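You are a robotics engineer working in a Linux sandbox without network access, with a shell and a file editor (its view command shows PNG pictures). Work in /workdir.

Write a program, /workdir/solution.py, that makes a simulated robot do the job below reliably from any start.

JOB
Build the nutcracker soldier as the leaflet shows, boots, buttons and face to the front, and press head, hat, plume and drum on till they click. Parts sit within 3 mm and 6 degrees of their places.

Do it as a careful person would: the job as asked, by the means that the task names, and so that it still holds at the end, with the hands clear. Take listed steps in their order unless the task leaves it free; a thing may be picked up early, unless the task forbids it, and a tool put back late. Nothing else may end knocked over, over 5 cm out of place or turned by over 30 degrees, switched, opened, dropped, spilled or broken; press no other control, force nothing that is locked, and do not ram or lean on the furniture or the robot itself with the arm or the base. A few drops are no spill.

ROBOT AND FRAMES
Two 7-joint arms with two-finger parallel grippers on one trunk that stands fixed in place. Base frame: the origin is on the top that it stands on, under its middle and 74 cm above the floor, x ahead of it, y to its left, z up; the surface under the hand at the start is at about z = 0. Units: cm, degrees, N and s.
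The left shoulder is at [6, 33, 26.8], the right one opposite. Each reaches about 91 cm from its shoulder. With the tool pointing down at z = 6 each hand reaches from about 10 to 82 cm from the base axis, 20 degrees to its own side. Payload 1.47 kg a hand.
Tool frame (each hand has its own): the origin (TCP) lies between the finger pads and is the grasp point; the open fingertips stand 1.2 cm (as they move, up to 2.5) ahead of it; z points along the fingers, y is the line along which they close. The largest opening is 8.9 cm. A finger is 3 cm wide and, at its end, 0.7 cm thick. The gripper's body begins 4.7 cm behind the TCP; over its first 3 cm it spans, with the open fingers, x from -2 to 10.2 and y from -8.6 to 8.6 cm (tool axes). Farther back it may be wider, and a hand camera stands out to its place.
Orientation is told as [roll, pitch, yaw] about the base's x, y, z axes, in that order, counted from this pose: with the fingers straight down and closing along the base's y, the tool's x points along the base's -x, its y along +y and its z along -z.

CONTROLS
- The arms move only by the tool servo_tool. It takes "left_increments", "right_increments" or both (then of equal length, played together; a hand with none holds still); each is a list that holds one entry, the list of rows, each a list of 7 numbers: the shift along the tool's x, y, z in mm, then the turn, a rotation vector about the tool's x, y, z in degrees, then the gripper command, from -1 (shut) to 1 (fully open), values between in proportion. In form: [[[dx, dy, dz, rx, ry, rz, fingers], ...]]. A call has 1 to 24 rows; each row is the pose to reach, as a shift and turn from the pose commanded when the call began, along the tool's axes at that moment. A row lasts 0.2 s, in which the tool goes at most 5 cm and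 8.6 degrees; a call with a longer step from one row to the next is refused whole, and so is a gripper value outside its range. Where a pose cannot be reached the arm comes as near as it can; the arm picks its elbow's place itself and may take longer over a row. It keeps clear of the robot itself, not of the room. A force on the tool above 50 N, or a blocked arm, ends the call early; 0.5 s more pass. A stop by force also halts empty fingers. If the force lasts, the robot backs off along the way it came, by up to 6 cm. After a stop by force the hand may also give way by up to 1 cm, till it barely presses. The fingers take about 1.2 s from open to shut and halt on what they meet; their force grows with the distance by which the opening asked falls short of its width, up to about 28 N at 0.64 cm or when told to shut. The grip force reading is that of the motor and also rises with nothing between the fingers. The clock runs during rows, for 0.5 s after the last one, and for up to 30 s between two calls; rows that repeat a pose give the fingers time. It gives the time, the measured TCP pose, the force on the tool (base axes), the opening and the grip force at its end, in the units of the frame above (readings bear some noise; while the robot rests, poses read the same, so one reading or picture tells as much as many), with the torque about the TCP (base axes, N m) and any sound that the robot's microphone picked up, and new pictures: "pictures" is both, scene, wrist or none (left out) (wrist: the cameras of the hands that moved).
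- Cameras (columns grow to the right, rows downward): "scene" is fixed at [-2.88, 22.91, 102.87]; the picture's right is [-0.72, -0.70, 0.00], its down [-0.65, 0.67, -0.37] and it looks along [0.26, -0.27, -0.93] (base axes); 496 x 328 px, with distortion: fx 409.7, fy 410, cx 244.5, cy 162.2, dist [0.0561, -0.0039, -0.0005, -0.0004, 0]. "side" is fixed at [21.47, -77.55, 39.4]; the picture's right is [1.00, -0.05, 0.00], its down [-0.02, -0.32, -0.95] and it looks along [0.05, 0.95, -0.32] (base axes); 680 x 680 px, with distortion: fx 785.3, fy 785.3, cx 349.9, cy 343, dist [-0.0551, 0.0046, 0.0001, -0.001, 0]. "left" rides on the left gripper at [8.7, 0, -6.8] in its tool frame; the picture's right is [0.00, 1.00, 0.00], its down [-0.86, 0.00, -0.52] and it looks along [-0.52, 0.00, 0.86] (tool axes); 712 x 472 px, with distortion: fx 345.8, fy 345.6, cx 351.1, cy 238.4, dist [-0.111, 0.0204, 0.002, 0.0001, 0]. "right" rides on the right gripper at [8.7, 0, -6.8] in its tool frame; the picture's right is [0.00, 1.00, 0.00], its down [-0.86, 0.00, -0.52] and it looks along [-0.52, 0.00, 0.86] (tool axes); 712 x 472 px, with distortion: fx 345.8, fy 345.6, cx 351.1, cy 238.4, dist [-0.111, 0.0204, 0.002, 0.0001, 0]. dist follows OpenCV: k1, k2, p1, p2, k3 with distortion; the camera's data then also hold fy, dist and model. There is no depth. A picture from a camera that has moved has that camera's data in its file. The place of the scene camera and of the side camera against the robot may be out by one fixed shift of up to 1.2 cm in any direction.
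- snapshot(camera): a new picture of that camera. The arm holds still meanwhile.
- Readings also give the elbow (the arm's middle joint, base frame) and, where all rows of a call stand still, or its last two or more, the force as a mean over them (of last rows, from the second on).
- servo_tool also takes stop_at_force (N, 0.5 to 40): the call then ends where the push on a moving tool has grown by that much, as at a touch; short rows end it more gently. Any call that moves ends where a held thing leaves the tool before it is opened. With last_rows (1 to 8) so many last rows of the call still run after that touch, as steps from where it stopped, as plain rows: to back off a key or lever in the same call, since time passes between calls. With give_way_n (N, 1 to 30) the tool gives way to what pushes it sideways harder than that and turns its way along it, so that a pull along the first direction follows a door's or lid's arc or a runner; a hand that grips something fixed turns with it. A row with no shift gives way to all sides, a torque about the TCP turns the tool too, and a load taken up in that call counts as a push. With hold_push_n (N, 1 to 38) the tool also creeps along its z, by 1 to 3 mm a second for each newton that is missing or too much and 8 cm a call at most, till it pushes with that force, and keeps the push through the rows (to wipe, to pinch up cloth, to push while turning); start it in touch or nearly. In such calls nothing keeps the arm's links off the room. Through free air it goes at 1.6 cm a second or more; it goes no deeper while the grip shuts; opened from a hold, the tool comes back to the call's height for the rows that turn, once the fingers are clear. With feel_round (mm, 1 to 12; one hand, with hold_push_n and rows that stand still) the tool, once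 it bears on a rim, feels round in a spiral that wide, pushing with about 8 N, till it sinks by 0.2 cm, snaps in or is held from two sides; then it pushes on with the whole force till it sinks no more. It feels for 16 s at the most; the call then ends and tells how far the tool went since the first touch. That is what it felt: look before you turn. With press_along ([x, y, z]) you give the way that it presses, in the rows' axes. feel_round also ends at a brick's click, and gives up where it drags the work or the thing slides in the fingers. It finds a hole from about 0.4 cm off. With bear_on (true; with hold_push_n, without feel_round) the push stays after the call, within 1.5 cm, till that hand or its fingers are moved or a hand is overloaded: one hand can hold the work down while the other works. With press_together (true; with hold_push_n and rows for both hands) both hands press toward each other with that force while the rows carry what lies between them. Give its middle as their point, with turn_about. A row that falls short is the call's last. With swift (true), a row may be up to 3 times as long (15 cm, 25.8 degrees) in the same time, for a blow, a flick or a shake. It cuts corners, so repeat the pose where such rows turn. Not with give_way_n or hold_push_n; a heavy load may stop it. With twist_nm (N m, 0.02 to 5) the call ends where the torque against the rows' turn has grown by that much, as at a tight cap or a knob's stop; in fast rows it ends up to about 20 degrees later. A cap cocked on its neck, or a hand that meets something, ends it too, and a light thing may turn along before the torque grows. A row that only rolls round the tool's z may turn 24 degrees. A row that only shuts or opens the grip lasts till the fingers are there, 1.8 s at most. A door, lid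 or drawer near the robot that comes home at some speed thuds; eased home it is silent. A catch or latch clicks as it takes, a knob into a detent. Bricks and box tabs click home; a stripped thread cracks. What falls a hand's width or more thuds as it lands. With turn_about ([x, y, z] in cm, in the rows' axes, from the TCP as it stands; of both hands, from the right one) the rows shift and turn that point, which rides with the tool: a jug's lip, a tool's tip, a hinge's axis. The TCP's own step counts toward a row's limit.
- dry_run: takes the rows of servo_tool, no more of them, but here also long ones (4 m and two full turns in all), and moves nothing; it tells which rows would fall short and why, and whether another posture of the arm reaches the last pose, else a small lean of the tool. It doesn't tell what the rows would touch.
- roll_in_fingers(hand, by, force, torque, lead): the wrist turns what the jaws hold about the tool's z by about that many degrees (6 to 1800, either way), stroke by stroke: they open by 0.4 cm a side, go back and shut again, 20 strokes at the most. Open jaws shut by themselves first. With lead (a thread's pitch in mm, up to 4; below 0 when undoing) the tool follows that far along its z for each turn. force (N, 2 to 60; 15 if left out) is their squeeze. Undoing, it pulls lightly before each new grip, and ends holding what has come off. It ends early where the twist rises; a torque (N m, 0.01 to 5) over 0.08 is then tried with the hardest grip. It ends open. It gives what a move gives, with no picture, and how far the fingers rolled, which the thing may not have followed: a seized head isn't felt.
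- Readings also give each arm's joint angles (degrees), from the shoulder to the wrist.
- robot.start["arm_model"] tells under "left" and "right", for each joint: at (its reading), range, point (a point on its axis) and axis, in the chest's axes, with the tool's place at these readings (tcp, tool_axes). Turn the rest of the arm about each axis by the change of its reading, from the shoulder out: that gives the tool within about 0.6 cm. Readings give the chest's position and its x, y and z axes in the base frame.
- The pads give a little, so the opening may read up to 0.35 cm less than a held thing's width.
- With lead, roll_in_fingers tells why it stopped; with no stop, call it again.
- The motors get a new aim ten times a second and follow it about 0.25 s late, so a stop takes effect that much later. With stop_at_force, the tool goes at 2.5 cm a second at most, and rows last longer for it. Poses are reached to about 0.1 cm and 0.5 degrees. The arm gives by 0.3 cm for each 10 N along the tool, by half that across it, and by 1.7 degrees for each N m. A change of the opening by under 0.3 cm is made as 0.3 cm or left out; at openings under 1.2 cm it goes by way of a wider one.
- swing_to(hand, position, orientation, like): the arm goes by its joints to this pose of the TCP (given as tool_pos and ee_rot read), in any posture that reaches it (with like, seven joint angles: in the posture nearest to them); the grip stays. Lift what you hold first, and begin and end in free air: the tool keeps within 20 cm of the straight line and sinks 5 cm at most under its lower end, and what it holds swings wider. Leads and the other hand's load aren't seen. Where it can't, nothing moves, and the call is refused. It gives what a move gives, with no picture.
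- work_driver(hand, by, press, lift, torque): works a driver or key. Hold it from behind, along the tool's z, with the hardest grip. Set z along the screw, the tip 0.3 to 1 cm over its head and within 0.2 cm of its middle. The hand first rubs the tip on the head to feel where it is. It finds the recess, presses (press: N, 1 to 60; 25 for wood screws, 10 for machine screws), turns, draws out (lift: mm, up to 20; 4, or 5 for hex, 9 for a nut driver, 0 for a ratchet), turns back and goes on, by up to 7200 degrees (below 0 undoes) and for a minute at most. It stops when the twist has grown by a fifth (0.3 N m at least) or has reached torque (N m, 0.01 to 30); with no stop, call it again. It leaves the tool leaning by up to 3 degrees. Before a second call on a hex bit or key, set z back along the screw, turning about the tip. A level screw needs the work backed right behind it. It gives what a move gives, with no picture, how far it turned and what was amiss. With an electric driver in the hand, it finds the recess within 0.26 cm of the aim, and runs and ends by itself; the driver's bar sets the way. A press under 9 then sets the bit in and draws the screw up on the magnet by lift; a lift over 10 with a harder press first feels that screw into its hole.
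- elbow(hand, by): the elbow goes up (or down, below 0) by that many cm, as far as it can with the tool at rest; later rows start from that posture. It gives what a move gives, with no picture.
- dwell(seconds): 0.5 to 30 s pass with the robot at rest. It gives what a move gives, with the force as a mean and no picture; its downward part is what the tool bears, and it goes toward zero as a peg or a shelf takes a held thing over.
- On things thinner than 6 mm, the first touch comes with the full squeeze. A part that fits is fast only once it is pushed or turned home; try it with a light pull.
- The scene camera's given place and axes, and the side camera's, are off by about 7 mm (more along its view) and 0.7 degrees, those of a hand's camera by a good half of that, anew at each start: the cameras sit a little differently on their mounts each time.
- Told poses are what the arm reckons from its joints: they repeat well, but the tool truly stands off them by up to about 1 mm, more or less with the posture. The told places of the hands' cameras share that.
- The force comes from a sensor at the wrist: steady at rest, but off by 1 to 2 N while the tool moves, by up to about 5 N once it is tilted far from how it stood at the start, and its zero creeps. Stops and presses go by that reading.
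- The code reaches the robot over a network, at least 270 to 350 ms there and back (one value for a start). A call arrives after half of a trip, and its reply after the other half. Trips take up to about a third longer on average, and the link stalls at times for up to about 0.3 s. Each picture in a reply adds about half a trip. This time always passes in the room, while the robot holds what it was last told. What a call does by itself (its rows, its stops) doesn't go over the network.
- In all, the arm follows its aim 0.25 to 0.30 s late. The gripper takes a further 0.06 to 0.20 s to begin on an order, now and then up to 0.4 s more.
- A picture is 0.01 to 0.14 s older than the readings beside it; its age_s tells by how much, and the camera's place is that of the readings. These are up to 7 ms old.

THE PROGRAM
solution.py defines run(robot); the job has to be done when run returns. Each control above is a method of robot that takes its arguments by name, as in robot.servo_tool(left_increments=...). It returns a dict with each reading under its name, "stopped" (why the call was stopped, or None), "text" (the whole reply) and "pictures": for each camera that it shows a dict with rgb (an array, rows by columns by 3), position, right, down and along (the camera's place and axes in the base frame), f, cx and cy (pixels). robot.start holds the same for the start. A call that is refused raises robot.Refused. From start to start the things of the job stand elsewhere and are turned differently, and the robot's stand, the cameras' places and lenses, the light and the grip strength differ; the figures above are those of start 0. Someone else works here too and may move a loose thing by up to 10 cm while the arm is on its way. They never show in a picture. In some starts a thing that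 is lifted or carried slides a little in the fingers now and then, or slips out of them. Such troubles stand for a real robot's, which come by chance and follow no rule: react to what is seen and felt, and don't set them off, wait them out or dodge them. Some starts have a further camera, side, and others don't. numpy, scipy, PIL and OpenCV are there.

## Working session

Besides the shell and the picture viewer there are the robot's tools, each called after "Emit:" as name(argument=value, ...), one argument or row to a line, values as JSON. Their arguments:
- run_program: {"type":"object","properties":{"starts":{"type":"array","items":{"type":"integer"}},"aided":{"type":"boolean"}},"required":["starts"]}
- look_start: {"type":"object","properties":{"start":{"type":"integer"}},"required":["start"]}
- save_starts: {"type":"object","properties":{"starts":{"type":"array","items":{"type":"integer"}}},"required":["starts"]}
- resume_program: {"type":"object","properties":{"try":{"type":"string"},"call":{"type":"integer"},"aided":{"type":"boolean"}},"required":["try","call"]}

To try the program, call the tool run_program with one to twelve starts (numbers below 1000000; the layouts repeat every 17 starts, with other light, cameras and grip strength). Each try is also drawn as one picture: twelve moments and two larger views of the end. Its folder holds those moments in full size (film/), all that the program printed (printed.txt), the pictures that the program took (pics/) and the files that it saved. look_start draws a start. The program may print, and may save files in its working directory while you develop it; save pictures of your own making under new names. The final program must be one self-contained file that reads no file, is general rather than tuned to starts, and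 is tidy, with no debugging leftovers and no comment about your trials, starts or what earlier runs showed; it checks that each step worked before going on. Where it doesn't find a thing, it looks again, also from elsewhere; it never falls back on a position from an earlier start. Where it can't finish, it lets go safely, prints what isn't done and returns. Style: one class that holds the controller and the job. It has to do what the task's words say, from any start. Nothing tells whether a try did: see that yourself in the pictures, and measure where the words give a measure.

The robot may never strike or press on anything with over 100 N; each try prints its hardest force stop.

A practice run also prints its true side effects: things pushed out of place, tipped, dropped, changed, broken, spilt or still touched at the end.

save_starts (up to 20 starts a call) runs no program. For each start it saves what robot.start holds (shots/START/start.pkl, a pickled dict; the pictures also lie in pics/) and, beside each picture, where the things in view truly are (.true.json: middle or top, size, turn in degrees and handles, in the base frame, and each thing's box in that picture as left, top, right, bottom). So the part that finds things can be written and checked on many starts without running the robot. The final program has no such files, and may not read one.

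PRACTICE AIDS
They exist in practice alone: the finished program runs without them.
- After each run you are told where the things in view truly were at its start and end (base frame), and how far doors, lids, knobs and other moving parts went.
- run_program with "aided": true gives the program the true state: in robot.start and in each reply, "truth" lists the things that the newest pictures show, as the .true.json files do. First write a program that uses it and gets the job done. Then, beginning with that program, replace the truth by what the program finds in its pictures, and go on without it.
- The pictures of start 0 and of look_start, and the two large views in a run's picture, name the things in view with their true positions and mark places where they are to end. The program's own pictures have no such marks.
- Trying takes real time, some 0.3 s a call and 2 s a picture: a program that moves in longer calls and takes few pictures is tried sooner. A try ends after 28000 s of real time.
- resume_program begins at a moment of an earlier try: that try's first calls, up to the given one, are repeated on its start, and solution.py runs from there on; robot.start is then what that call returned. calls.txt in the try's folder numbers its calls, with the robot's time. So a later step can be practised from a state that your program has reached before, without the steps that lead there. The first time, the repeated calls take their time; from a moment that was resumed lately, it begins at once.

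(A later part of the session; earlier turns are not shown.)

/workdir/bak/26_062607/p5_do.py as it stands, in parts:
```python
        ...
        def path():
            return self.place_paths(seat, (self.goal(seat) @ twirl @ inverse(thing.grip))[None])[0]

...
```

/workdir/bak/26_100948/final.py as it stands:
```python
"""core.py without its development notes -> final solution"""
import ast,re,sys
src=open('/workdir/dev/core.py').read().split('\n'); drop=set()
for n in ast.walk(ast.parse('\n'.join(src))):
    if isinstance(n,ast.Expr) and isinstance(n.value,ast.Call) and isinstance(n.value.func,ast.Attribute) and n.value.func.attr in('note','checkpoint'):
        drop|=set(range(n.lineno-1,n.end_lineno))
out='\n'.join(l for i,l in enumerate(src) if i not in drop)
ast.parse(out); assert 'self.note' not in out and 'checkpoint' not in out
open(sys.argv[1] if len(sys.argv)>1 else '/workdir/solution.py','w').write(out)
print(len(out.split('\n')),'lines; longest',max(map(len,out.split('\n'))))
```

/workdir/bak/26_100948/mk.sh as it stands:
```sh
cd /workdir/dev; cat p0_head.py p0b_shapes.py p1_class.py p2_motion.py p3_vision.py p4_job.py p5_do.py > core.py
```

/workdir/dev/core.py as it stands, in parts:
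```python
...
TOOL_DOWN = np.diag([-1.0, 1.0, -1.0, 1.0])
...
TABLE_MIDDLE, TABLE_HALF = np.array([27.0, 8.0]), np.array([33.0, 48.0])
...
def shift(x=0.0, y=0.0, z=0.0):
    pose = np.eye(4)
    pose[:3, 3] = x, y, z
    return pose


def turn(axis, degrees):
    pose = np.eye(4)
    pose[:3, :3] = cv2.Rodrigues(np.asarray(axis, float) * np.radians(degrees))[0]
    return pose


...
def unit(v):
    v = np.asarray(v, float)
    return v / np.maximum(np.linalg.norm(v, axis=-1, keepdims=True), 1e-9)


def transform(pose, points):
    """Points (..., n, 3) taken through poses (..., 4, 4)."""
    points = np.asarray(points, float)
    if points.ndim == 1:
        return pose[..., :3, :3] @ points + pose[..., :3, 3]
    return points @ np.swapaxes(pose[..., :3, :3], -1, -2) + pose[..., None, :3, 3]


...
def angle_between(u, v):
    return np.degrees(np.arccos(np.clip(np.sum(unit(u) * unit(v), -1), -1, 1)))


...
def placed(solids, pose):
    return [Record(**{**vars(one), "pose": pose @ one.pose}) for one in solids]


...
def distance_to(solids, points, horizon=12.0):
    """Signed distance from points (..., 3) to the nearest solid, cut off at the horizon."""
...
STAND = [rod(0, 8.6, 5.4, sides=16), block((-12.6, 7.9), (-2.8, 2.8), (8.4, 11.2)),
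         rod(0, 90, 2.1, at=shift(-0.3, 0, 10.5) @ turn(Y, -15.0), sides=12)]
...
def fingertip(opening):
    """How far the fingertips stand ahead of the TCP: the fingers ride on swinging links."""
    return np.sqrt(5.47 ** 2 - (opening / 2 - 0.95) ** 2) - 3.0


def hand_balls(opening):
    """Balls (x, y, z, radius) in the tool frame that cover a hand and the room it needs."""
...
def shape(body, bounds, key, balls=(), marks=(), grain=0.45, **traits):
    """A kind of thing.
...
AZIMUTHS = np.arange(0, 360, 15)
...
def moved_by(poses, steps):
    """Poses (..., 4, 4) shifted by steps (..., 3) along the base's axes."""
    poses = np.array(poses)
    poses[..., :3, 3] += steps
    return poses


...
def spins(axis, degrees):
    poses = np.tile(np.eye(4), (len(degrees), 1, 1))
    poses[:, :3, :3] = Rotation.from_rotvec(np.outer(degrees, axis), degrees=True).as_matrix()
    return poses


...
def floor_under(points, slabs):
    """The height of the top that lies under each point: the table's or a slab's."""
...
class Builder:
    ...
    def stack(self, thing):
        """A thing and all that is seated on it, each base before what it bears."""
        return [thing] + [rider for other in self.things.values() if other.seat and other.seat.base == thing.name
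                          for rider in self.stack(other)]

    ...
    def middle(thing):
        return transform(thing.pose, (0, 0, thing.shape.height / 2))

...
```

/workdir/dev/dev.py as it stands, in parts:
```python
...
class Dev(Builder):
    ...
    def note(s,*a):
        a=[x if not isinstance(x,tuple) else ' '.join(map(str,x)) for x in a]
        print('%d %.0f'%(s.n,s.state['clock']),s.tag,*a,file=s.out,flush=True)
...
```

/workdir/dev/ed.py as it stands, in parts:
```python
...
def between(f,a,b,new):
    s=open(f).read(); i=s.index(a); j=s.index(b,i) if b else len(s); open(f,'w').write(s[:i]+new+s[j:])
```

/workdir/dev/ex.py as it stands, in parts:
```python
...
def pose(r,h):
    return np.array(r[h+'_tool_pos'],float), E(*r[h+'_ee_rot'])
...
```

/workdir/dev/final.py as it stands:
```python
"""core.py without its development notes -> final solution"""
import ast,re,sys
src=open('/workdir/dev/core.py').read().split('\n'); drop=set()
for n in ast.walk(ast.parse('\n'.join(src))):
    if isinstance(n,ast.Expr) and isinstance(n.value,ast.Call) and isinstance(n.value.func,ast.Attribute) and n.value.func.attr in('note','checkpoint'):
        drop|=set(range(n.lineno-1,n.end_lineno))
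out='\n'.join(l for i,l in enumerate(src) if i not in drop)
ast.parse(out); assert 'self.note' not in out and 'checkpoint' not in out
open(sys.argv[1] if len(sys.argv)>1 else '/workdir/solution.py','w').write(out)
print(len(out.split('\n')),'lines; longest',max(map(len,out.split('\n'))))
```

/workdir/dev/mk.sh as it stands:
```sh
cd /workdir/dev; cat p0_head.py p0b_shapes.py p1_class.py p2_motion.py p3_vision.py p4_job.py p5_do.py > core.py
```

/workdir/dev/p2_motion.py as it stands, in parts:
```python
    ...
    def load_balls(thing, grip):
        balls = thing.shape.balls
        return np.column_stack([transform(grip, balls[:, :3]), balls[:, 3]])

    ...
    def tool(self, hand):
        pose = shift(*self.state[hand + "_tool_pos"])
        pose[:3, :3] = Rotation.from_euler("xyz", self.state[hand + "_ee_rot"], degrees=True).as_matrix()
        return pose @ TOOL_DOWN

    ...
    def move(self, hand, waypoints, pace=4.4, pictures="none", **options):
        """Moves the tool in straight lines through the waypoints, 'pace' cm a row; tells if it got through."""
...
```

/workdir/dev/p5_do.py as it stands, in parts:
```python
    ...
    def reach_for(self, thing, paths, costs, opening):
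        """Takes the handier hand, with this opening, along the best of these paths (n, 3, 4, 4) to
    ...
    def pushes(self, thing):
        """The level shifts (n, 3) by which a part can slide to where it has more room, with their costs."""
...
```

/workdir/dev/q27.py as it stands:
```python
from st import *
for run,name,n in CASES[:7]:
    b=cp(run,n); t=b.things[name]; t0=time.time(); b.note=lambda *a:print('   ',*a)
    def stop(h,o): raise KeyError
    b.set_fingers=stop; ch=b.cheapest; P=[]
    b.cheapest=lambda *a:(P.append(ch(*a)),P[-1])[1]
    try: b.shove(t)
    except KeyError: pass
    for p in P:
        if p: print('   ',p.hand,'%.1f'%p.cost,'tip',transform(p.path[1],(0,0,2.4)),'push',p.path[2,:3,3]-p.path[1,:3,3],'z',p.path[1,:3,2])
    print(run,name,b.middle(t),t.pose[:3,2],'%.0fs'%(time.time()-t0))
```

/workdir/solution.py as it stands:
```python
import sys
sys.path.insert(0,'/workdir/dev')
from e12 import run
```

```bash
cd /workdir/dev; cat p0_head.py p1_class.py
```

```text
"""Builds the nutcracker soldier with two arms.

Lengths are in cm and angles in degrees. Poses are 4 x 4 matrices in the base frame. In a
part's own frame z runs up its axis from its lowest point and its front faces -y.
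"""
from itertools import product
from types import SimpleNamespace as Record

import cv2
import numpy as np
from scipy import ndimage
from scipy.spatial import ConvexHull
from scipy.spatial.distance import cdist
from scipy.spatial.transform import Rotation

HANDS = ("left", "right")
OTHER = {"left": "right", "right": "left"}
X, Y, Z = np.eye(3)
TOOL_DOWN = np.diag([-1.0, 1.0, -1.0, 1.0])
FULL_OPENING = 8.9
TRAVEL_FLOOR = 30.0  # a hand and its load swing above this height
HAND_MARGIN = 0.7    # room wanted round the body of a hand
ARM_MARGIN = 1.5     # room wanted round the links of an arm
SELF_MARGIN = 1.6    # the robot keeps its hands about this far from its stand
MARGINAL = 20.0      # the cost of a path that is only good enough when a plan has no other
PARKED = np.array([80.0, -6.0, -135.0, 38.0, 0.0, 135.0, 0.0])  # joints: high up on the arm's own side
TABLE_MIDDLE, TABLE_HALF = np.array([27.0, 8.0]), np.array([33.0, 48.0])

# Paints. ROOM is any dull colour, ANY is any colour at all, and the last two are patterns.
TABLE, GREEN, RED, BLUE, BLACK, WHITE, GOLD, WOOD, SKIN, HOLE, ROOM, ANY, BUSY, BRUSHES = range(14)

# A paint's colour as logarithms against the table's: lightness, red/green and blue/green.
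# Then its spread in lightness, in depth of colour and in hue.
COLOURS = np.array([[-0.03, 0.002, -0.003, 0.20, 0.04, 0.025], [-0.38, -0.45, -0.30, 0.32, 0.17, 0.05],
                    [-0.60, 0.95, 0.04, 0.34, 0.25, 0.07], [-0.65, -0.21, 0.31, 0.27, 0.16, 0.06],
                    [-0.95, 0.00, 0.035, 0.34, 0.07, 0.05], [0.33, 0.012, -0.03, 0.27, 0.045, 0.03],
                    [-0.40, 0.22, -0.68, 0.38, 0.19, 0.06], [0.10, 0.13, -0.23, 0.32, 0.05, 0.035],
                    [0.00, 0.19, -0.20, 0.36, 0.07, 0.045], [-1.20, 0.00, -0.01, 0.30, 0.30, 0.30]])


# ---------------------------------------------------------------------------- geometry

def shift(x=0.0, y=0.0, z=0.0):
    pose = np.eye(4)
    pose[:3, 3] = x, y, z
    return pose


def turn(axis, degrees):
    pose = np.eye(4)
    pose[:3, :3] = cv2.Rodrigues(np.asarray(axis, float) * np.radians(degrees))[0]
    return pose


def frame(x_axis, y_axis, z_axis, origin):
    pose = np.eye(4)
    pose[:3] = np.column_stack([x_axis, y_axis, z_axis, origin])
    return pose


def inverse(pose):
    return np.linalg.inv(pose)


def unit(v):
    v = np.asarray(v, float)
    return v / np.maximum(np.linalg.norm(v, axis=-1, keepdims=True), 1e-9)


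def transform(pose, points):
    """Points (..., n, 3) taken through poses (..., 4, 4)."""
    points = np.asarray(points, float)
    if points.ndim == 1:
        return pose[..., :3, :3] @ points + pose[..., :3, 3]
    return points @ np.swapaxes(pose[..., :3, :3], -1, -2) + pose[..., None, :3, 3]


def rotation_vector(pose):
    """The turn of poses (..., 4, 4) as rotation vectors in degrees."""
    flat = Rotation.from_matrix(pose[..., :3, :3].reshape(-1, 3, 3)).as_rotvec(degrees=True)
    return flat.reshape(pose.shape[:-2] + (3,))


def gap(a, b):
    """Distance and angle between poses."""
    step = inverse(a) @ b
    return (np.linalg.norm(step[..., :3, 3], axis=-1),
            np.linalg.norm(rotation_vector(step), axis=-1))


def angle_between(u, v):
    return np.degrees(np.arccos(np.clip(np.sum(unit(u) * unit(v), -1), -1, 1)))


def wrap(degrees):
    return (degrees + 180.0) % 360.0 - 180.0


def densify(path, length, angle):
    """Waypoints (..., k, 4, 4) with poses put in between, at most so far apart."""
    path = np.asarray(path)
    poses = [path[..., 0, :, :]]
    for k in range(path.shape[-3] - 1):
        a, b = path[..., k, :, :], path[..., k + 1, :, :]
        step = inverse(a) @ b
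        spin = rotation_vector(step)
        count = int(np.ceil(max(np.linalg.norm(step[..., :3, 3], axis=-1).max() / length,
                                np.linalg.norm(spin, axis=-1).max() / angle, 1e-3)))
        for share in np.arange(1, count + 1) / count:
            part = np.broadcast_to(np.eye(4), step.shape).copy()
            part[..., :3, 3] = share * step[..., :3, 3]
            part[..., :3, :3] = Rotation.from_rotvec(
                share * spin.reshape(-1, 3), degrees=True).as_matrix().reshape(part[..., :3, :3].shape)
            poses.append(a @ part)
    return np.stack(poses, axis=-3)


# ----------------------------------------------------------------------- convex solids

def solid(points, paint):
    """The convex hull of the points, with its planes, edges and triangles."""
    points = np.asarray(points, float)
    hull = ConvexHull(points)
    planes = hull.equations
    face, corner = np.nonzero(hull.neighbors > np.arange(len(planes))[:, None])
    sides = np.stack([planes[face], planes[hull.neighbors[face, corner]]], 1)
    ends = hull.simplices[face[:, None], (corner[:, None] + [1, 2]) % 3]
    bend = angle_between(sides[:, 0, :3], sides[:, 1, :3])
    centre = (points.min(0) + points.max(0)) / 2
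    return Record(pose=np.eye(4), paint=paint, points=points, centre=centre,
                  reach=np.linalg.norm(points - centre, axis=1).max(),
                  planes=np.unique(planes.round(5), axis=0).astype(np.float32),
                  ends=points[ends[bend > 0.5]], sides=sides[bend > 0.5], sharp=bend[bend > 0.5] > 55,
                  triangles=points[hull.simplices], normals=planes[:, :3])


def lathe(profile, paint=ROOM, at=np.eye(4), arc=None, sides=28):
    """A profile of (radius, z) turned about the z axis; an arc is counted from the front."""
    if arc is None:
        angles = np.arange(sides) * 2 * np.pi / sides
    else:
        angles = np.radians(np.linspace(*arc, 3 + int((arc[1] - arc[0]) / 12)))
    swell = 2 / (1 + np.cos((angles[1] - angles[0]) / 2))
    return solid(transform(at, [(swell * radius * np.sin(angle), -swell * radius * np.cos(angle), z)
                                for radius, z in profile for angle in angles]), paint)


def rod(z0, z1, radius, paint=ROOM, at=np.eye(4), arc=None, sides=28):
    return lathe([(radius, z0), (radius, z1)], paint, at, arc, sides)


def block(xs, ys, zs, paint=ROOM, at=np.eye(4), rounding=0.0):
    spans = np.array([xs, ys, zs], float)
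    signs = np.array(list(product((-1, 1), repeat=3)))
    corners = spans.mean(1) + signs * ((spans[:, 1] - spans[:, 0]) / 2 - rounding)
    outward = unit(list(product((0, 1), repeat=3))[1:]) * 1.04 if rounding else np.zeros((1, 3))
    return solid(transform(at, (corners[:, None] + rounding * signs[:, None] * outward).reshape(-1, 3)), paint)


def placed(solids, pose):
    return [Record(**{**vars(one), "pose": pose @ one.pose}) for one in solids]


def in_chunks(function, items, size):
    """A function of many items, worked out a few at a time to save memory."""
    return np.concatenate([function(items[first:first + size]) for first in range(0, max(len(items), 1), size)])


def distance_to(solids, points, horizon=12.0):
    """Signed distance from points (..., 3) to the nearest solid, cut off at the horizon."""
    centres = np.reshape([transform(one.pose, one.centre) for one in solids], (-1, 3))
    reaches = np.array([one.reach for one in solids])

    def measure(flat):
        nearest = np.full(len(flat), horizon)
        outside = np.maximum(flat.min(0, initial=1e9) - centres, centres - flat.max(0, initial=-1e9)).max(1)
        close = np.flatnonzero(outside < reaches + horizon)
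        for k, away in zip(close, cdist(centres[close], flat) - reaches[close, None]):
            one, near = solids[k], np.flatnonzero(away < nearest)
            local = (flat[near] - one.pose[:3, 3]) @ one.pose[:3, :3]
            signed = (one.planes[:, :3] @ local.T + one.planes[:, 3:]).max(0)
            nearest[near] = np.minimum(nearest[near], np.maximum(signed, away[near]))
        return nearest

    return in_chunks(measure, points.reshape(-1, 3), 20000).reshape(points.shape[:-1])


def cast(solids, camera, spots):
    """Depth, paint and surface normal (camera axes) of what is seen at the spots (n, 2)."""
    rays = np.column_stack([spots, np.ones(len(spots))]).astype(np.float32)
    lengths = np.linalg.norm(rays, axis=1)
    rise = rays @ camera[2, :3]
    depth = -camera[2, 3] / np.minimum(rise, -1e-3)
    on_table = np.abs(transform(camera, rays * depth[:, None])[:, :2] - TABLE_MIDDLE) < TABLE_HALF
    paint = np.where(on_table.all(1), TABLE, ROOM)
    normal = np.tile(camera[2, :3], (len(rays), 1))
    into_camera = inverse(camera)
    for one in solids:
        pose = into_camera @ one.pose
        centre = transform(pose, one.centre)
        near = np.flatnonzero(np.maximum(rays @ centre / lengths, 0) ** 2 > centre @ centre - one.reach ** 2)
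        if not len(near):
            continue
        facing = (one.planes[:, :3] @ pose[:3, :3].T).astype(np.float32)
        offset = one.planes[:, 3] - facing @ pose[:3, 3].astype(np.float32)
        nearness = (facing / -np.where(np.abs(offset) < 1e-5, 1e-5, offset)[:, None]) @ rays[near].T
        front = offset > 0
        if not front.any() or front.all():
            continue
        enter = nearness[front].min(0)
        hit = (enter > nearness[~front].max(0)) & (enter * depth[near] > 1)
        depth[near[hit]], paint[near[hit]] = 1 / enter[hit], one.paint
        normal[near[hit]] = facing[front][nearness[front][:, hit].argmin(0)]
    return depth, paint, normal


def outline(one, eye, spacing):
    """Points along a solid's sharp edges and its silhouette from the eye, with their directions."""
    facing = one.sides @ np.append(transform(inverse(one.pose), eye), 1) > 0
    ends = one.ends[(facing[:, 0] != facing[:, 1]) | (facing.all(1) & one.sharp)]
    lengths = np.linalg.norm(ends[:, 1] - ends[:, 0], axis=1)
    stations = np.arange(spacing / 2, lengths.sum(), spacing)
    edge = np.searchsorted(np.cumsum(lengths), stations)
    along = unit(ends[edge, 1] - ends[edge, 0])
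    points = ends[edge, 1] - (np.cumsum(lengths)[edge] - stations)[:, None] * along
    return transform(one.pose, points), along @ one.pose[:3, :3].T


# ------------------------------------------------------------------- the robot's shape

CAMERA_MOUNT = shift(8.7, 0, -6.8) @ turn(Y, -31.1) @ turn(Z, 90)

# The camera post between the arms, and the feet of the arms.
STAND = [rod(0, 8.6, 5.4, sides=16), block((-12.6, 7.9), (-2.8, 2.8), (8.4, 11.2)),
         rod(0, 90, 2.1, at=shift(-0.3, 0, 10.5) @ turn(Y, -15.0), sides=12)]
STAND += [one for y in (33, -33) for one in placed(
    [rod(0, 1.2, 6.5, sides=16), rod(0, 24, 5.0, sides=16), block((-10, 0), (-3, 3), (0, 6))], shift(6, y))]
LINK = block((-5, 5), (-5, 5), (-5, 5), rounding=3.5)


def fingertip(opening):
    """How far the fingertips stand ahead of the TCP: the fingers ride on swinging links."""
    return np.sqrt(5.47 ** 2 - (opening / 2 - 0.95) ** 2) - 3.0


def hand_balls(opening):
    """Balls (x, y, z, radius) in the tool frame that cover a hand and the room it needs."""
    tip, half = fingertip(opening), opening / 2
    knuckle = np.array([half + 1.1, tip - 4.1])
    corner = np.array([np.interp(opening, [0, 4.5, 8.9], [4.4, 6.3, 7.7]),
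                       np.interp(opening, [0, 4.5, 8.9], [-4.1, -4.8, -6.5])])
    finger = [(x, half + 0.33, tip - back, 0.36)
              for x in (-1.25, -0.42, 0.42, 1.25) for back in (0.33, 1.0, 1.8, 2.6, 3.4)]
    finger += [(x, half + 0.8, tip - back, 0.65) for x in (-0.35, 0.35) for back in (1.5, 2.3, 3.1)]
    finger += [(x, knuckle[0] - 0.2, knuckle[1] - back, 0.85) for x in (-0.8, 0.8) for back in (0, 1.3)]
    finger += [(0, *(knuckle + share * (corner - knuckle)), 1.2) for share in (0.33, 0.66, 1.0)]
    body = [(x, y, -5.9, 1.3) for x in (-1.0, 0.4, 1.8) for y in (0.7, 2.2, 3.7)]
    body += [(0.3, 2.5, -8.0, 3.0), (0.2, 1.6, -11.0, 3.7), (0, 0.8, -14.0, 4.1),
             (0, 0.9, -17.0, 4.3), (-4.3, 0.7, -9.2, 1.9), (-4.3, 0.7, -10.8, 1.9),
             (9.5, 0, -8.0, 2.3), (7.2, 0, -9.9, 1.0), (5.3, 0, -11.0, 1.0)]
    side = np.vstack([finger, np.array(body) + [0, 0, 0, HAND_MARGIN]])
    return np.vstack([side, (side * [1, -1, 1, 1])[side[:, 1] > 0]])


def hand_solids(opening):
    """What a hand hides from a camera, in the tool frame."""
    tip, half = fingertip(opening), opening / 2
    solids = [block((-2.3, 3.1), (-5.2, 5.2), (-22, -4.5)), block((3, 11.4), (-2, 2), (-12, -9.5))]
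    for side in (-1, 1):
        solids.append(block((-1.7, 1.7), sorted(side * np.array([half - 0.15, half + 0.9])), (tip - 4, tip + 0.2)))
        solids.append(block((-1.1, 1.1), sorted(side * np.array([half, half + 1.5])), (tip - 4, tip - 0.7)))
        solids.append(block((-1.7, 1.7), sorted(side * np.array([half, half + 3.6])), (-6, tip - 3.1)))
    return solids


class Builder:
    """The controller of both arms, and the job."""

    def __init__(self, robot):
        self.robot = robot
        self.state = robot.start
        self.arms = {hand: self.read_arm(hand) for hand in HANDS}
        self.asked = {hand: FULL_OPENING for hand in HANDS}
        self.aim = {hand: self.tool(hand) for hand in HANDS}
        self.landings = {hand: 1 for hand in HANDS}
        self.mount = {hand: CAMERA_MOUNT for hand in HANDS}
        self.random = np.random.default_rng(0)
        self.snaps = 0
        self.failures = []
        self.dropped = []
        self.things = {name: Record(name=name, kind=name.split()[-1], shape=SHAPES[name.split()[-1]], pose=None,
                                    views=[], lost=False, studied=False, hand=None, grip=None, taken=None,
                                    gape=GAPE, gripped=0.0, seat=None, clicked=False, fault=0.0, corrections=0)
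                       for name in THINGS}
```

```bash
cd /workdir/dev; sh bak.sh; cat > /tmp/e.py <<'EOF'
from ed import *
between('p5_do.py','    def pushes(self, thing):','    def press_with_fingertips','''    def pushes(self, thing):
        """The level shifts (n, 3) by which a part can slide to where it has more room, with their costs."""
        balls = self.load_balls(thing, thing.pose)
        slabs = [self.things[name] for name in ("rack", "plinth")]
        beneath = [slab.name for slab in slabs if floor_under(self.middle(thing), [slab])]
        obstacles = self.obstacles([thing.name] + beneath) + STAND
        lengths = np.arange(13.0)
        shifts = spins(Z, AZIMUTHS)[:, None, :3, 0] * lengths[:, None]
        room = (distance_to(obstacles, shifts[:, :, None] + balls[:, :3]) - balls[:, 3]).min(-1)
        ends = self.middle(thing) + shifts
        outside = np.maximum(np.abs(ends[..., :2] - TABLE_MIDDLE) - TABLE_HALF + 10, 0).sum(-1)
        costs = (0.15 * lengths + 0.3 * outside - np.minimum(room, 3)
                 - 0.5 * np.minimum(distance_to(obstacles, ends + 8 * Z), 10))
        costs -= costs.min()
        costs[(np.minimum.accumulate(room, 1) < min(room[0, 0], 0.5) - 0.3) | (lengths < 3)] = np.inf
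        best = np.arange(len(costs)), costs.argmin(1)
        return shifts[best], costs[best] + self.random.uniform(0, 0.5, len(costs))

    def pushing_poses(self, floor):
        """The tool's poses (n, 4, 4) that have the shut fingertips just over the floor, and their leans."""
        choices = [(0, 0, roll) for roll in range(0, 360, 45)]
        choices += product(range(0, 360, 45), (25, 50), range(0, 360, 90))
        tools = np.array([turn(Z, toward) @ turn(Y, lean) @ turn(Z, roll) @ TOOL_DOWN @ shift(z=0.3 - fingertip(0.0))
                          for toward, lean, roll in choices])
        balls = hand_balls(0.0)
        lifts = 0.25 + (balls[:, 3] - transform(tools, balls[:, :3])[..., 2]).max(-1)
        tools[:, 2, 3] += floor + lifts
        return tools[lifts < 1.6], np.array(choices)[lifts < 1.6, 1]

    def shove(self, thing):
        """Pushes a part that cannot be gripped where it lies to a freer place, with shut fingertips."""
        hands, leans = self.pushing_poses(transform(thing.pose, thing.shape.corners)[:, 2].min())
        bounds, paths, costs = placed(thing.shape.bounds, thing.pose), [], []
        for (push, cost), share, apart in product(zip(*self.pushes(thing)), (0.1, 0.5, 0.9), (1.3, 2.1)):
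            way, aim = unit(push), transform(thing.pose, (0, 0, share * thing.shape.height))
            if np.isfinite(cost):
                line = aim - np.outer(np.arange(0, 14, 0.2), way)
                tools = moved_by(hands, line[np.argmax(distance_to(bounds, line) > apart)] * [1, 1, 0])
                lever = np.linalg.norm(np.cross(aim - self.middle(thing), way))
                glancing = np.abs(np.sin(2 * np.radians(angle_between(way, thing.pose[:3, 2]))))
                paths += list(np.stack([tools @ shift(z=-5.0), tools, moved_by(tools, push + (apart - 1) * way)], 1))
                costs += list(cost + 0.4 * lever + glancing + leans / 100)
        plan = paths and self.reach_for(thing, np.array(paths), np.array(costs), 0.0)
        if plan:
            start = self.tool(plan.hand)[:3, 3]
            self.move(plan.hand, plan.path[2:], pace=0.4, stop_at_force=6)
            pushed = self.tool(plan.hand)[:3, 3] - start
            self.note('SHOVE', thing.name, self.middle(thing), pushed)
            thing.pose, thing.lost = moved_by(thing.pose, pushed * [1, 1, 0]), True
            self.move(plan.hand, plan.path[1::-1], pace=1.0, stop_at_force=6)

''')
EOF
cp /tmp/e.py e_.py; python e_.py; sh mk.sh; export OMP_NUM_THREADS=1 OPENBLAS_NUM_THREADS=1; cat ed.py; python q27.py
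```

```text
def sub(f,a,b,n=1):
    s=open(f).read(); assert a in s,(f,a); open(f,'w').write(s.replace(a,b,n))
def between(f,a,b,new):
    s=open(f).read(); i=s.index(a); j=s.index(b,i) if b else len(s); open(f,'w').write(s[:i]+new+s[j:])
    reach plume 0 None
021_start0 plume [12.7  35.87  0.73] [-0.77  0.64  0.  ] 0s
    reach one leg 68 ('left', np.float64(3.6), np.int64(3947))
    left 3.6 tip [42.61 31.15  0.81] push [ -6.05 -10.48   0.  ] z [ 0.3   0.3  -0.91]
    right 2.9 tip [42.61 31.15  0.81] push [ -6.05 -10.48   0.  ] z [ 0.3   0.3  -0.91]
021_start13 one leg [40.97 24.27  1.07] [ 0.04 -1.   -0.  ] 0s
    reach one arm 0 None
021_start16 one arm [10.33  1.21  0.87] [ 0.46 -0.89  0.  ] 0s
    reach coat 91 ('left', np.float64(1.5), np.int64(1407))
    left 1.5 tip [ 4.91 -7.81  0.56] push [9.26 9.26 0.  ] z [-0.54  0.54 -0.64]
    right 2.4 tip [10.71  1.56  0.56] push [ -2.92 -10.91   0.  ] z [-0.77  0.   -0.64]
021_start4 coat [ 9.6  -3.46  2.62] [ 0.46  0.89 -0.  ] 1s
    reach plume 1302 ('right', np.float64(0.8), np.int64(6758))
    left 0.5 tip [39.96 22.55  3.21] push [-7.05  1.89  0.  ] z [ 0.    0.42 -0.91]
    right 0.8 tip [39.06 27.04  3.21] push [-2.1  -7.82  0.  ] z [ 0.42 -0.   -0.91]
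021_start7 plume [37.84 22.99  3.13] [-0.13 -0.99 -0.07] 2s
    reach other leg 257 ('left', np.float64(1.5), np.int64(2251))
    left 1.5 tip [39.93 24.96  0.45] push [ 3.13 11.69  0.  ] z [-0.42  0.   -0.91]
    right 4.5 tip [42.59 27.12  0.45] push [-0.85  3.19  0.  ] z [-0.3   0.3  -0.91]
021_start9 other leg [41.39 31.86  1.09] [-0.13 -0.99 -0.  ] 1s
    reach drum 222 ('left', np.float64(1.1), np.int64(1404))
    left 1.1 tip [37.7  30.03  0.4 ] push [9.26 9.26 0.  ] z [-0.3   0.3  -0.91]
    right 5.5 tip [39.09 28.59  1.31] push [1.06 3.96 0.  ] z [-0.54  0.54 -0.64]
021_start14 drum [40.34 32.48  1.84] [-0.73 -0.68  0.02] 1s
```

```bash
cd /workdir/dev; cat p2_motion.py
```

```text
    # ------------------------------------------------------------------ arm kinematics

    def read_arm(self, hand):
        """The arm's joints and a cover of balls for its links, from the told model."""
        start = self.robot.start
        model = start["arm_model"][hand]
        chest = frame(*start["chest axes"], start["chest position"])
        point = transform(chest, model["point"])
        axis = unit(np.array(model["axis"]) @ chest[:3, :3].T)
        tool = chest @ frame(*model["tool_axes"], model["tcp"])
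        tool[:3, :3] = Rotation.from_matrix(tool[:3, :3]).as_matrix()
        forearm = unit(axis[4] * np.sign(axis[4] @ (point[4] - point[3])))
        aside = axis * np.sign(axis[0, 2])
        cover = [(0, point[1] + out * aside[1], 5.4) for out in (0.0, 4.5, 9.2)]
        cover += [(1, point[1] + share * (point[2] - point[1]) + out * aside[1], 5.4) for share, out in
                  ((0.2, 9.2), (0.38, 6.5), (0.45, 0.0), (0.65, 0.0), (0.85, 0.0))]
        cover += [(2, point[3] + out * aside[3], 5.4) for out in (0.0, -4.5, -8.8)]
        cover += [(3, point[4] - back * forearm + out * aside[3], 5.0) for back, out in
                  ((30, -8.0), (26, -3.0), (21, 0.0), (16, 0.0))]
        cover += [(4, point[4] - back * forearm + out * aside[5], radius) for back, out, radius in
                  ((11, -2.5, 4.6), (7, -6.5, 4.0), (0, -6.5, 4.6), (0, -2.0, 4.6), (0, 2.0, 4.6))]
        cover += [(5, point[6] - back * tool[:3, 2], 4.5) for back in (5.5, 10.0)]
        link, centre, radius = map(np.array, zip(*cover))
        skew = np.cross(axis[:, None], -np.eye(3))
        return Record(at=np.array(model["at"]), limits=np.array(model["range"]).T, point=point,
                      axis=axis, skew=skew, tool=tool, link=link, centre=centre, radius=radius)

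    def links(self, hand, joints):
        """How each link has moved (n, 7, 4, 4) from the told model, for postures (n, 7)."""
        arm = self.arms[hand]
        angle = np.radians(joints - arm.at)[..., None, None]
        spin = np.eye(3) + np.sin(angle) * arm.skew + (1 - np.cos(angle)) * (arm.skew @ arm.skew)
        moved = np.zeros(joints.shape + (4, 4))
        moved[..., :3, :3] = spin
        moved[..., :3, 3] = arm.point - (spin @ arm.point[..., None])[..., 0]
        moved[..., 3, 3] = 1
        for k in range(1, 7):
            moved[:, k] = moved[:, k - 1] @ moved[:, k]
        return moved

    def arm_balls(self, hand, joints):
        arm = self.arms[hand]
        moved = self.links(hand, joints)[:, arm.link]
        return (moved[..., :3, :3] @ arm.centre[..., None])[..., 0] + moved[..., :3, 3]

    def solve_arm(self, hand, goals, joints, rounds):
        """Least joint motion from these postures to the goals; gives postures and misses."""
        arm = self.arms[hand]
        for _ in range(rounds):
            moved = self.links(hand, joints)
            tool = moved[:, 6] @ arm.tool
            axis = (moved[..., :3, :3] @ arm.axis[..., None])[..., 0]
            point = (moved[..., :3, :3] @ arm.point[..., None])[..., 0] + moved[..., :3, 3]
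            rates = np.concatenate([np.cross(axis, tool[:, None, :3, 3] - point), 20 * axis], -1)
            spin = 0.5 * np.cross(tool[:, :3, :3], goals[:, :3, :3], axis=1).sum(-1)
            miss = np.concatenate([goals[:, :3, 3] - tool[:, :3, 3], 20 * spin], -1)
            gram = np.swapaxes(rates, 1, 2) @ rates + 0.5 * np.eye(6)
            step = np.degrees(rates @ np.linalg.solve(gram, miss[..., None]))[..., 0]
            joints = joints + step / np.maximum(np.abs(step).max(1, keepdims=True) / 30, 1)
        flipped = np.einsum("nij,nij->n", tool[:, :3, :3], goals[:, :3, :3]) < 2
        return joints, np.linalg.norm(miss, axis=1) + 10 * flipped

    def postures(self, hand, goals):
        """Several postures for each goal (n, k, 7), with the elbow swung to either side."""
        arm = self.arms[hand]
        swings = np.array([0.0, -30.0, 30.0, -60.0, 60.0])
        goals = np.repeat(goals, len(swings), 0)
        wrist = goals[:, :3, 3] - 20 * goals[:, :3, 2] - arm.point[0]
        sense = np.sign(arm.axis[0, 2])
        swing = np.tile(swings, len(goals) // len(swings))
        joints = np.tile([0.0, -10.0, 0.0, 110.0, 0.0, 80.0, 0.0], (len(goals), 1))
        joints[:, 0] = sense * np.degrees(np.arctan2(wrist[:, 1], wrist[:, 0])) + swing
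        joints[:, 2] = -0.6 * swing
        left_over = inverse(self.links(hand, joints)[:, 6] @ arm.tool) @ goals
        roll = np.arctan2(left_over[:, 1, 0] - left_over[:, 0, 1], left_over[:, 0, 0] + left_over[:, 1, 1])
        joints[:, 6] = np.degrees(roll) * np.sign(arm.axis[6] @ arm.tool[:3, 2])
        joints, _ = self.solve_arm(hand, goals, joints, 14)
        return wrap(joints).reshape(-1, len(swings), 7)

    # ------------------------------------------------------------------------ planning

    def obstacles(self, skip=()):
        solids = []
        for thing in self.things.values():
            if thing.pose is not None and not thing.hand and thing.name not in skip:
                solids += placed(thing.shape.bounds, thing.pose)
        return solids

    def robot_balls(self, hand):
        """Balls (n, 4) that cover this arm as it stands, with its hand and load."""
        arm, load = self.arms[hand], self.load(hand)
        balls = hand_balls(self.opening(hand))
        if load:
            balls = np.vstack([balls, self.load_balls(load, load.grip)])
        return np.vstack([
            np.column_stack([self.arm_balls(hand, self.joints(hand)[None])[0], arm.radius]),
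            np.column_stack([transform(self.tool(hand), balls[:, :3]), balls[:, 3]])])

    def parked_balls(self, hand):
        return np.column_stack([self.arm_balls(hand, PARKED[None])[0], self.arms[hand].radius])

    @staticmethod
    def load_balls(thing, grip):
        balls = thing.shape.balls
        return np.column_stack([transform(grip, balls[:, :3]), balls[:, 3]])

    def room(self, tools, balls, skip=(), avoid=None, enough=1.0):
        """Least room round balls (n, 4) that ride on each of the tool poses (..., 4, 4)."""
        obstacles, horizon = self.obstacles(skip), balls[:, 3].max() + enough

        def measure(some):
            points = transform(some, balls[:, :3])
            room = np.minimum(distance_to(obstacles, points, horizon), points[..., 2])
            room = np.minimum(room, distance_to(STAND, points, horizon + SELF_MARGIN) - SELF_MARGIN)
            if avoid is not None:
                room = np.minimum(room, self.room_beside(points, avoid) - 2.0)
            return (room - balls[:, 3]).min(-1)

        return in_chunks(measure, tools.reshape(-1, 4, 4), 500).reshape(tools.shape[:-2])

    @staticmethod
    def room_beside(points, balls):
        flat = points.reshape(-1, 3)
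        outside = np.maximum(flat.min(0, initial=1e9) - balls[:, :3], balls[:, :3] - flat.max(0, initial=-1e9))
        balls = balls[outside.max(1) < balls[:, 3] + 10]
        room = in_chunks(lambda some: (cdist(some, balls[:, :3]) - balls[:, 3]).min(1, initial=10.0), flat, 5000)
        return room.reshape(points.shape[:-1])

    def strain(self, hand, joints, tools, avoid):
        """A cost for each posture (n, 7), infinite where it is out of range or collides."""
        arm = self.arms[hand]
        slack = np.minimum(joints - arm.limits[0], arm.limits[1] - joints).min(1)
        centres = self.arm_balls(hand, joints)
        outer, radius = centres[:, arm.link > 1], arm.radius[arm.link > 1]
        room = np.minimum(distance_to(self.obstacles() + STAND, outer), outer[..., 2])
        room = np.minimum(room, self.room_beside(outer, avoid))
        room = (room - radius).min(1) - ARM_MARGIN
        ends = transform(tools, [(0, 0, 0), (0, 0, -9), (9.5, 0, -8), (0, 0, -17), (0, 0, -25)])
        folded = np.linalg.norm(ends[:, :, None] - centres[:, None, arm.link < 2], axis=-1)
        room = np.minimum(room, (folded - [[9], [12], [9.5], [11], [11]]).min((1, 2)))
        cost = (np.maximum(20 - slack, 0) / 10 + np.maximum(3 - room, 0) / 3
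                + (joints[:, 2] / 70) ** 2 + (joints[:, 4] / 110) ** 2
                + np.maximum(np.abs(joints[:, 3] - 102) - 52, 0) / 12)
        return np.where((slack > 1) & (room > -0.7), cost + MARGINAL * ((slack < 3) | (room < 0)), np.inf)

    def follow(self, hand, paths, joints, avoid):
        """Follows dense paths (n, k, 4, 4) from postures (n, 7); gives costs and end postures."""
        cost, joints = np.zeros(len(paths)), joints.copy()
        for k in range(paths.shape[1]):
            alive = np.flatnonzero(np.isfinite(cost))
            if not len(alive):
                break
            reached, miss = self.solve_arm(hand, paths[alive, k], joints[alive], 3)
            smooth = (miss < 0.3) & (np.abs(reached - joints[alive]).max(1) < 35)
            here = np.where(smooth, self.strain(hand, reached, paths[alive, k], avoid), np.inf)
            cost[alive] = np.maximum(cost[alive], here)
            joints[alive] = reached
        return cost, joints

    def overhead(self, tools, balls, inward):
        """Poses at travelling height from which the tool poses (n, 4, 4) are come down to."""
        lowest = (transform(tools, balls[:, :3])[..., 2] - balls[:, 3]).min(-1)
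        rise = np.maximum(TRAVEL_FLOOR - lowest, 0)
        above = tools.copy()
        above[:, 2, 3] += rise
        toward = np.array([30.0, 0.0]) - tools[:, :2, 3]
        above[:, :2, 3] += unit(toward) * np.minimum(
            inward * rise, np.linalg.norm(toward, axis=1))[:, None]
        return above

    def assess(self, hand, paths, balls, avoid):
        """For working paths (n, k, 4, 4): the cost, the pose to swing to and its posture."""
        count = len(paths)
        cost, entry, posture = np.full(count, np.inf), paths[:, 0].copy(), np.zeros((count, 7))
        seeds = self.postures(hand, paths[:, -1])
        owner = np.repeat(np.arange(count), seeds.shape[1])
        backward = densify(paths[:, ::-1], 4.0, 12.0)[owner]
        inner, joints = self.follow(hand, backward, seeds.reshape(-1, 7), avoid)
        for inward in (0.0, 0.6):
            open_ = np.flatnonzero(np.isfinite(inner) & (cost[owner] > MARGINAL))
            if not len(open_):
                break
            above = self.overhead(paths[:, 0], balls, inward)
            climb = densify(np.stack([paths[:, 0], above], 1), 3.0, 12.0)
            room, wanted = np.zeros(count), np.unique(owner[open_])
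            room[wanted] = self.room(climb[wanted], balls, avoid=avoid).min(1)
            open_ = open_[room[owner[open_]] > -0.2]
            outer, high = self.follow(hand, climb[owner[open_]], joints[open_], avoid)
            outer += MARGINAL * (room[owner[open_]] < 0.3)
            for k, total, found in zip(owner[open_], np.maximum(inner[open_], outer), high):
                if total < cost[k]:
                    cost[k], entry[k], posture[k] = total, above[k], found
        return cost, entry, posture

    # -------------------------------------------------------------------------- moving

    def tool(self, hand):
        pose = shift(*self.state[hand + "_tool_pos"])
        pose[:3, :3] = Rotation.from_euler("xyz", self.state[hand + "_ee_rot"], degrees=True).as_matrix()
        return pose @ TOOL_DOWN

    def joints(self, hand):
        return np.array(self.state[hand + "_joint angles"], float)

    def opening(self, hand):
        return float(self.state[hand + "_opening"])

    def force(self, hand):
        return np.array(self.state[hand + "_wrist_force"], float)

    def load(self, hand):
        return next((thing for thing in self.things.values() if thing.hand == hand), None)

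    def call(self, control, **arguments):
        """Runs a control, and keeps track of clicks and of what the hands hold."""
        reply = getattr(self.robot, control)(**arguments)
        if "left_tool_pos" in reply:
            self.state = reply
        self.snaps += any(sound in str(reply.get("heard")) for sound in ("snap", "click"))
        for thing in self.things.values():
            if thing.hand:
                self.shift_stack(thing, self.tool(thing.hand) @ thing.grip)
                if self.opening(thing.hand) < max(0.4 * thing.gripped, thing.gripped - 0.8):
                    self.note('DROPPED', thing.name)
                    self.dropped.append((thing.hand, thing))
                    thing.hand, thing.seat, thing.lost = None, None, True
                    thing.pose = shift(*thing.pose[:2, 3])
        return reply

    def servo(self, hand, poses, **options):
        """Runs rows through these poses, and keeps track of the pose that is commanded.

        The arm lands a little beside its aim each time, so the aim is known better than one
        reading tells it.
        """
        steps, before = inverse(self.aim[hand]) @ poses, self.force(hand)
        fingers = np.full((len(steps), 1), np.clip(2 * self.asked[hand] / FULL_OPENING - 1, -1, 1))
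        rows = np.hstack([10 * steps[:, :3, 3], rotation_vector(steps), fingers]).tolist()
        reply = self.call("servo_tool", **{hand + "_increments": [rows + rows[-1:]]}, **options)
        miss = untwist(inverse(poses[-1]) @ self.tool(hand))
        pushing = max(np.linalg.norm(before), np.linalg.norm(self.force(hand))) > 4
        astray = np.linalg.norm(miss * [1, 1, 1, 0.2, 0.2, 0.2]) > (1.6 if pushing else 0.35)
        if reply["stopped"] or astray or "hold_push_n" in options:
            self.aim[hand], self.landings[hand] = self.tool(hand), 1
        elif pushing:
            self.aim[hand] = poses[-1]
        else:
            self.landings[hand] += 1
            self.aim[hand] = poses[-1] @ twist(miss / min(self.landings[hand], 8))
        return reply

    def move(self, hand, waypoints, pace=4.4, pictures="none", **options):
        """Moves the tool in straight lines through the waypoints, 'pace' cm a row; tells if it got through."""
        poses = densify([self.aim[hand], *waypoints], pace, min(7.0, 4 * pace + 1))[1:]
        while len(poses):
            count = min(len(poses), 23, 1 + np.argmax(np.append(gap(poses[0], poses)[1], 180) > 150))
            now, poses = poses[:count], poses[count:]
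            reply = self.servo(hand, now, pictures="none" if len(poses) else pictures, **options)
            if reply["stopped"] or (len(poses) and not self.arrived(hand, now[-1])):
                return False
        return True

    def set_fingers(self, hand, opening):
        self.asked[hand] = opening
        self.servo(hand, self.aim[hand][None], pictures="none")

    def tools_at(self, hand, joints):
        return self.links(hand, joints)[:, 6] @ self.arms[hand].tool

    def swing(self, hand, posture):
        """Goes to a posture by the joints. Where that is refused, rows take the tool part of the way."""
        pose = self.tools_at(hand, posture[None])[0]
        angles = Rotation.from_matrix((pose @ TOOL_DOWN)[:3, :3]).as_euler("xyz", degrees=True)
        for share in (0.35, 0.5, 1.0):
            try:
                self.call("swing_to", hand=hand, position=pose[:3, 3].tolist(),
                          orientation=angles.tolist(), like=posture.tolist())
                break
            except self.robot.Refused:
                steps = np.outer(np.linspace(0, share, 9)[1:], posture - self.joints(hand))
                self.move(hand, self.tools_at(hand, self.joints(hand) + steps))
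        there = self.arrived(hand, pose)
        self.aim[hand], self.landings[hand] = (pose, 5) if there else (self.tool(hand), 1)
        return there

    def arrived(self, hand, pose):
        distance, angle = gap(self.tool(hand), pose)
        return distance < 0.3 and angle < 1.5

    def carried_balls(self, hand):
        balls, load = hand_balls(self.opening(hand)), self.load(hand)
        return np.vstack([balls, self.load_balls(load, load.grip)]) if load else balls

    def straight_route(self, hand, path, entry, avoid):
        """Waypoints to the path's start that need no change of posture, if there are any."""
        here, balls = self.tool(hand), self.carried_balls(hand)
        routes = [[path[0]]]
        for lift in (6.0, 14.0):
            height = max(here[2, 3], path[0][2, 3]) + lift
            routes.append([shift(z=height - here[2, 3]) @ here,
                           shift(z=height - path[0][2, 3]) @ path[0], path[0]])
        routes.append([self.overhead(here[None], balls, 0.0)[0], entry, path[0]])
        for route in routes:
            poses = densify([here, *route], 1.5, 6.0)
            room = self.room(poses, balls, avoid=avoid, enough=2.5)
            from_ends = np.minimum(*(np.linalg.norm(poses[:, :3, 3] - end[:3, 3], axis=1)
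                                     + 0.15 * gap(end, poses)[1] for end in (here, path[0])))
            if (room < np.minimum(min(room[0], room[-1], 0.6) - 0.15 + 0.2 * from_ends, 2.0)).any():
                continue
            dense = densify([here, *route, *path[1:]], 4.0, 12.0)[1:]
            cost = self.follow(hand, dense[None], self.joints(hand)[None], avoid)[0][0]
            if cost < 2.6:
                return route
        return None

    def climb(self, hand, avoid):
        """Takes the hand up to travelling height, by another way if the arm falls short."""
        balls, untried = self.carried_balls(hand), list(product(range(3), (0.0, 0.6)))

        def fault(route):
            poses = densify([here, *route], 2.0, 12.0)[1:]
            cost = self.follow(hand, poses[None], self.joints(hand)[None], avoid)[0][0]
            return 10 * max(-self.room(poses, balls, avoid=avoid).min(), 0) + (cost > MARGINAL) + np.isinf(cost)

        for _ in range(3):
            here = self.tool(hand)
            if self.overhead(here[None], balls, 0.0)[0][2, 3] < here[2, 3] + 1:
                return
            outward = unit((here[:3, 3] - self.arms[hand].point[0]) * [1, 1, 0])
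            firsts = np.array([here, here @ shift(z=-6.0), moved_by(here, 7 * (outward + Z))])
            routes = [[firsts[k], self.overhead(firsts[k, None], balls, inward)[0]] for k, inward in untried]
            best = int(np.argmin([fault(route) for route in routes]))
            self.move(hand, routes[best])
            del untried[best]

    def swing_room(self, hand, postures, avoid):
        """The least room round the hand and the arm on a swing through these postures."""
        joints = np.vstack([np.linspace(first, last, 3 + int(np.abs(last - first).max() / 6))
                            for first, last in zip(postures, postures[1:])])[1:-1]
        arm, tools = self.arms[hand], self.tools_at(hand, joints)
        centres = self.arm_balls(hand, joints)[:, arm.link > 1]
        room = np.minimum(self.room_beside(centres, avoid), distance_to(self.obstacles() + STAND, centres))
        return min(self.room(tools, self.carried_balls(hand), avoid=avoid, enough=3.0).min(),
                   (room - arm.radius[arm.link > 1]).min(), tools[:, 2, 3].min() - 20)

    def swing_over(self, hand, posture, avoid):
        """Changes posture at travelling height, in a higher or wider arc if need be."""
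        here = self.joints(hand)
        detours = [[]] + [[(here + posture) / 2 - [out, back, 0, up, 0, 0, 0]]
                          for out, back, up in ((0, 0, 20), (0, 15, 20), (25, 0, 25), (35, 15, 35), (0, 20, 50))]
        rooms = []
        for detour in detours:
            rooms.append(self.swing_room(hand, [here, *detour, posture], avoid))
            if rooms[-1] > 2:
                break
        return max(rooms) > 0 and all(self.swing(hand, each) for each in [*detours[np.argmax(rooms)], posture])

    def parked(self, hand):
        return np.abs(self.joints(hand) - PARKED)[:6].max() < 20

    def park(self, hand):
        """Takes an arm out of the other one's way; tells whether it is."""
        if not self.parked(hand):
            avoid = self.robot_balls(OTHER[hand])
            self.climb(hand, avoid)
            self.swing_over(hand, np.append(PARKED[:6], self.joints(hand)[6].clip(-160, 160)), avoid)
        return self.parked(hand)

    def travel(self, hand, plan, pictures="none"):
        """Brings the hand to the start of a planned path."""
        avoid = self.robot_balls(OTHER[hand])
        route = self.straight_route(hand, plan.path, plan.entry, avoid)
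        if route is None:
            self.climb(hand, avoid)
            if not self.swing_over(hand, plan.posture, avoid):
                return False
            route = [plan.path[0]]
        self.move(hand, route, pictures=pictures)
        return self.arrived(hand, plan.path[0])

    def cheapest(self, hand, paths, costs, balls, avoid, batch=24):
        """The best of these paths (n, k, 4, 4) that the arm can follow, or None."""
        best = None
        order = np.argsort(costs)
        order = order[np.isfinite(costs[order])]
        for first in range(0, min(len(order), 12 * batch), batch):
            some = order[first:first + batch]
            if best and costs[some[0]] + 0.5 > best.cost:
                break
            strain, entry, posture = self.assess(hand, paths[some], balls, avoid)
            k = np.argmin(strain + costs[some])
            if strain[k] + costs[some[k]] < (best.cost if best else np.inf):
                best = Record(hand=hand, index=some[k], path=paths[some[k]], entry=entry[k],
                              posture=posture[k], cost=strain[k] + costs[some[k]])
        return best

    def viewpoints(self, hand, target, headings, slopes, distances, raised=8.0):
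        """Tool poses from which the camera sees the target, a little above the fingers."""
        grid = np.stack(np.meshgrid(headings, slopes, distances, indexing="ij"), -1).reshape(-1, 3)
        poses = []
        for heading, slope, distance in grid:
            level = turn(Z, heading) @ frame(Y, Z, X, np.zeros(3))
            poses.append(shift(*target) @ level @ turn(X, slope) @ shift(z=-distance)
                         @ turn(X, -raised) @ inverse(self.mount[hand]))
        return np.array(poses), grid
```

```bash
cd /workdir/dev; sh mk.sh; python final.py; python -c "import ast;ast.parse(open('/workdir/solution.py').read())"
```

```text
2339 lines; longest 126
```

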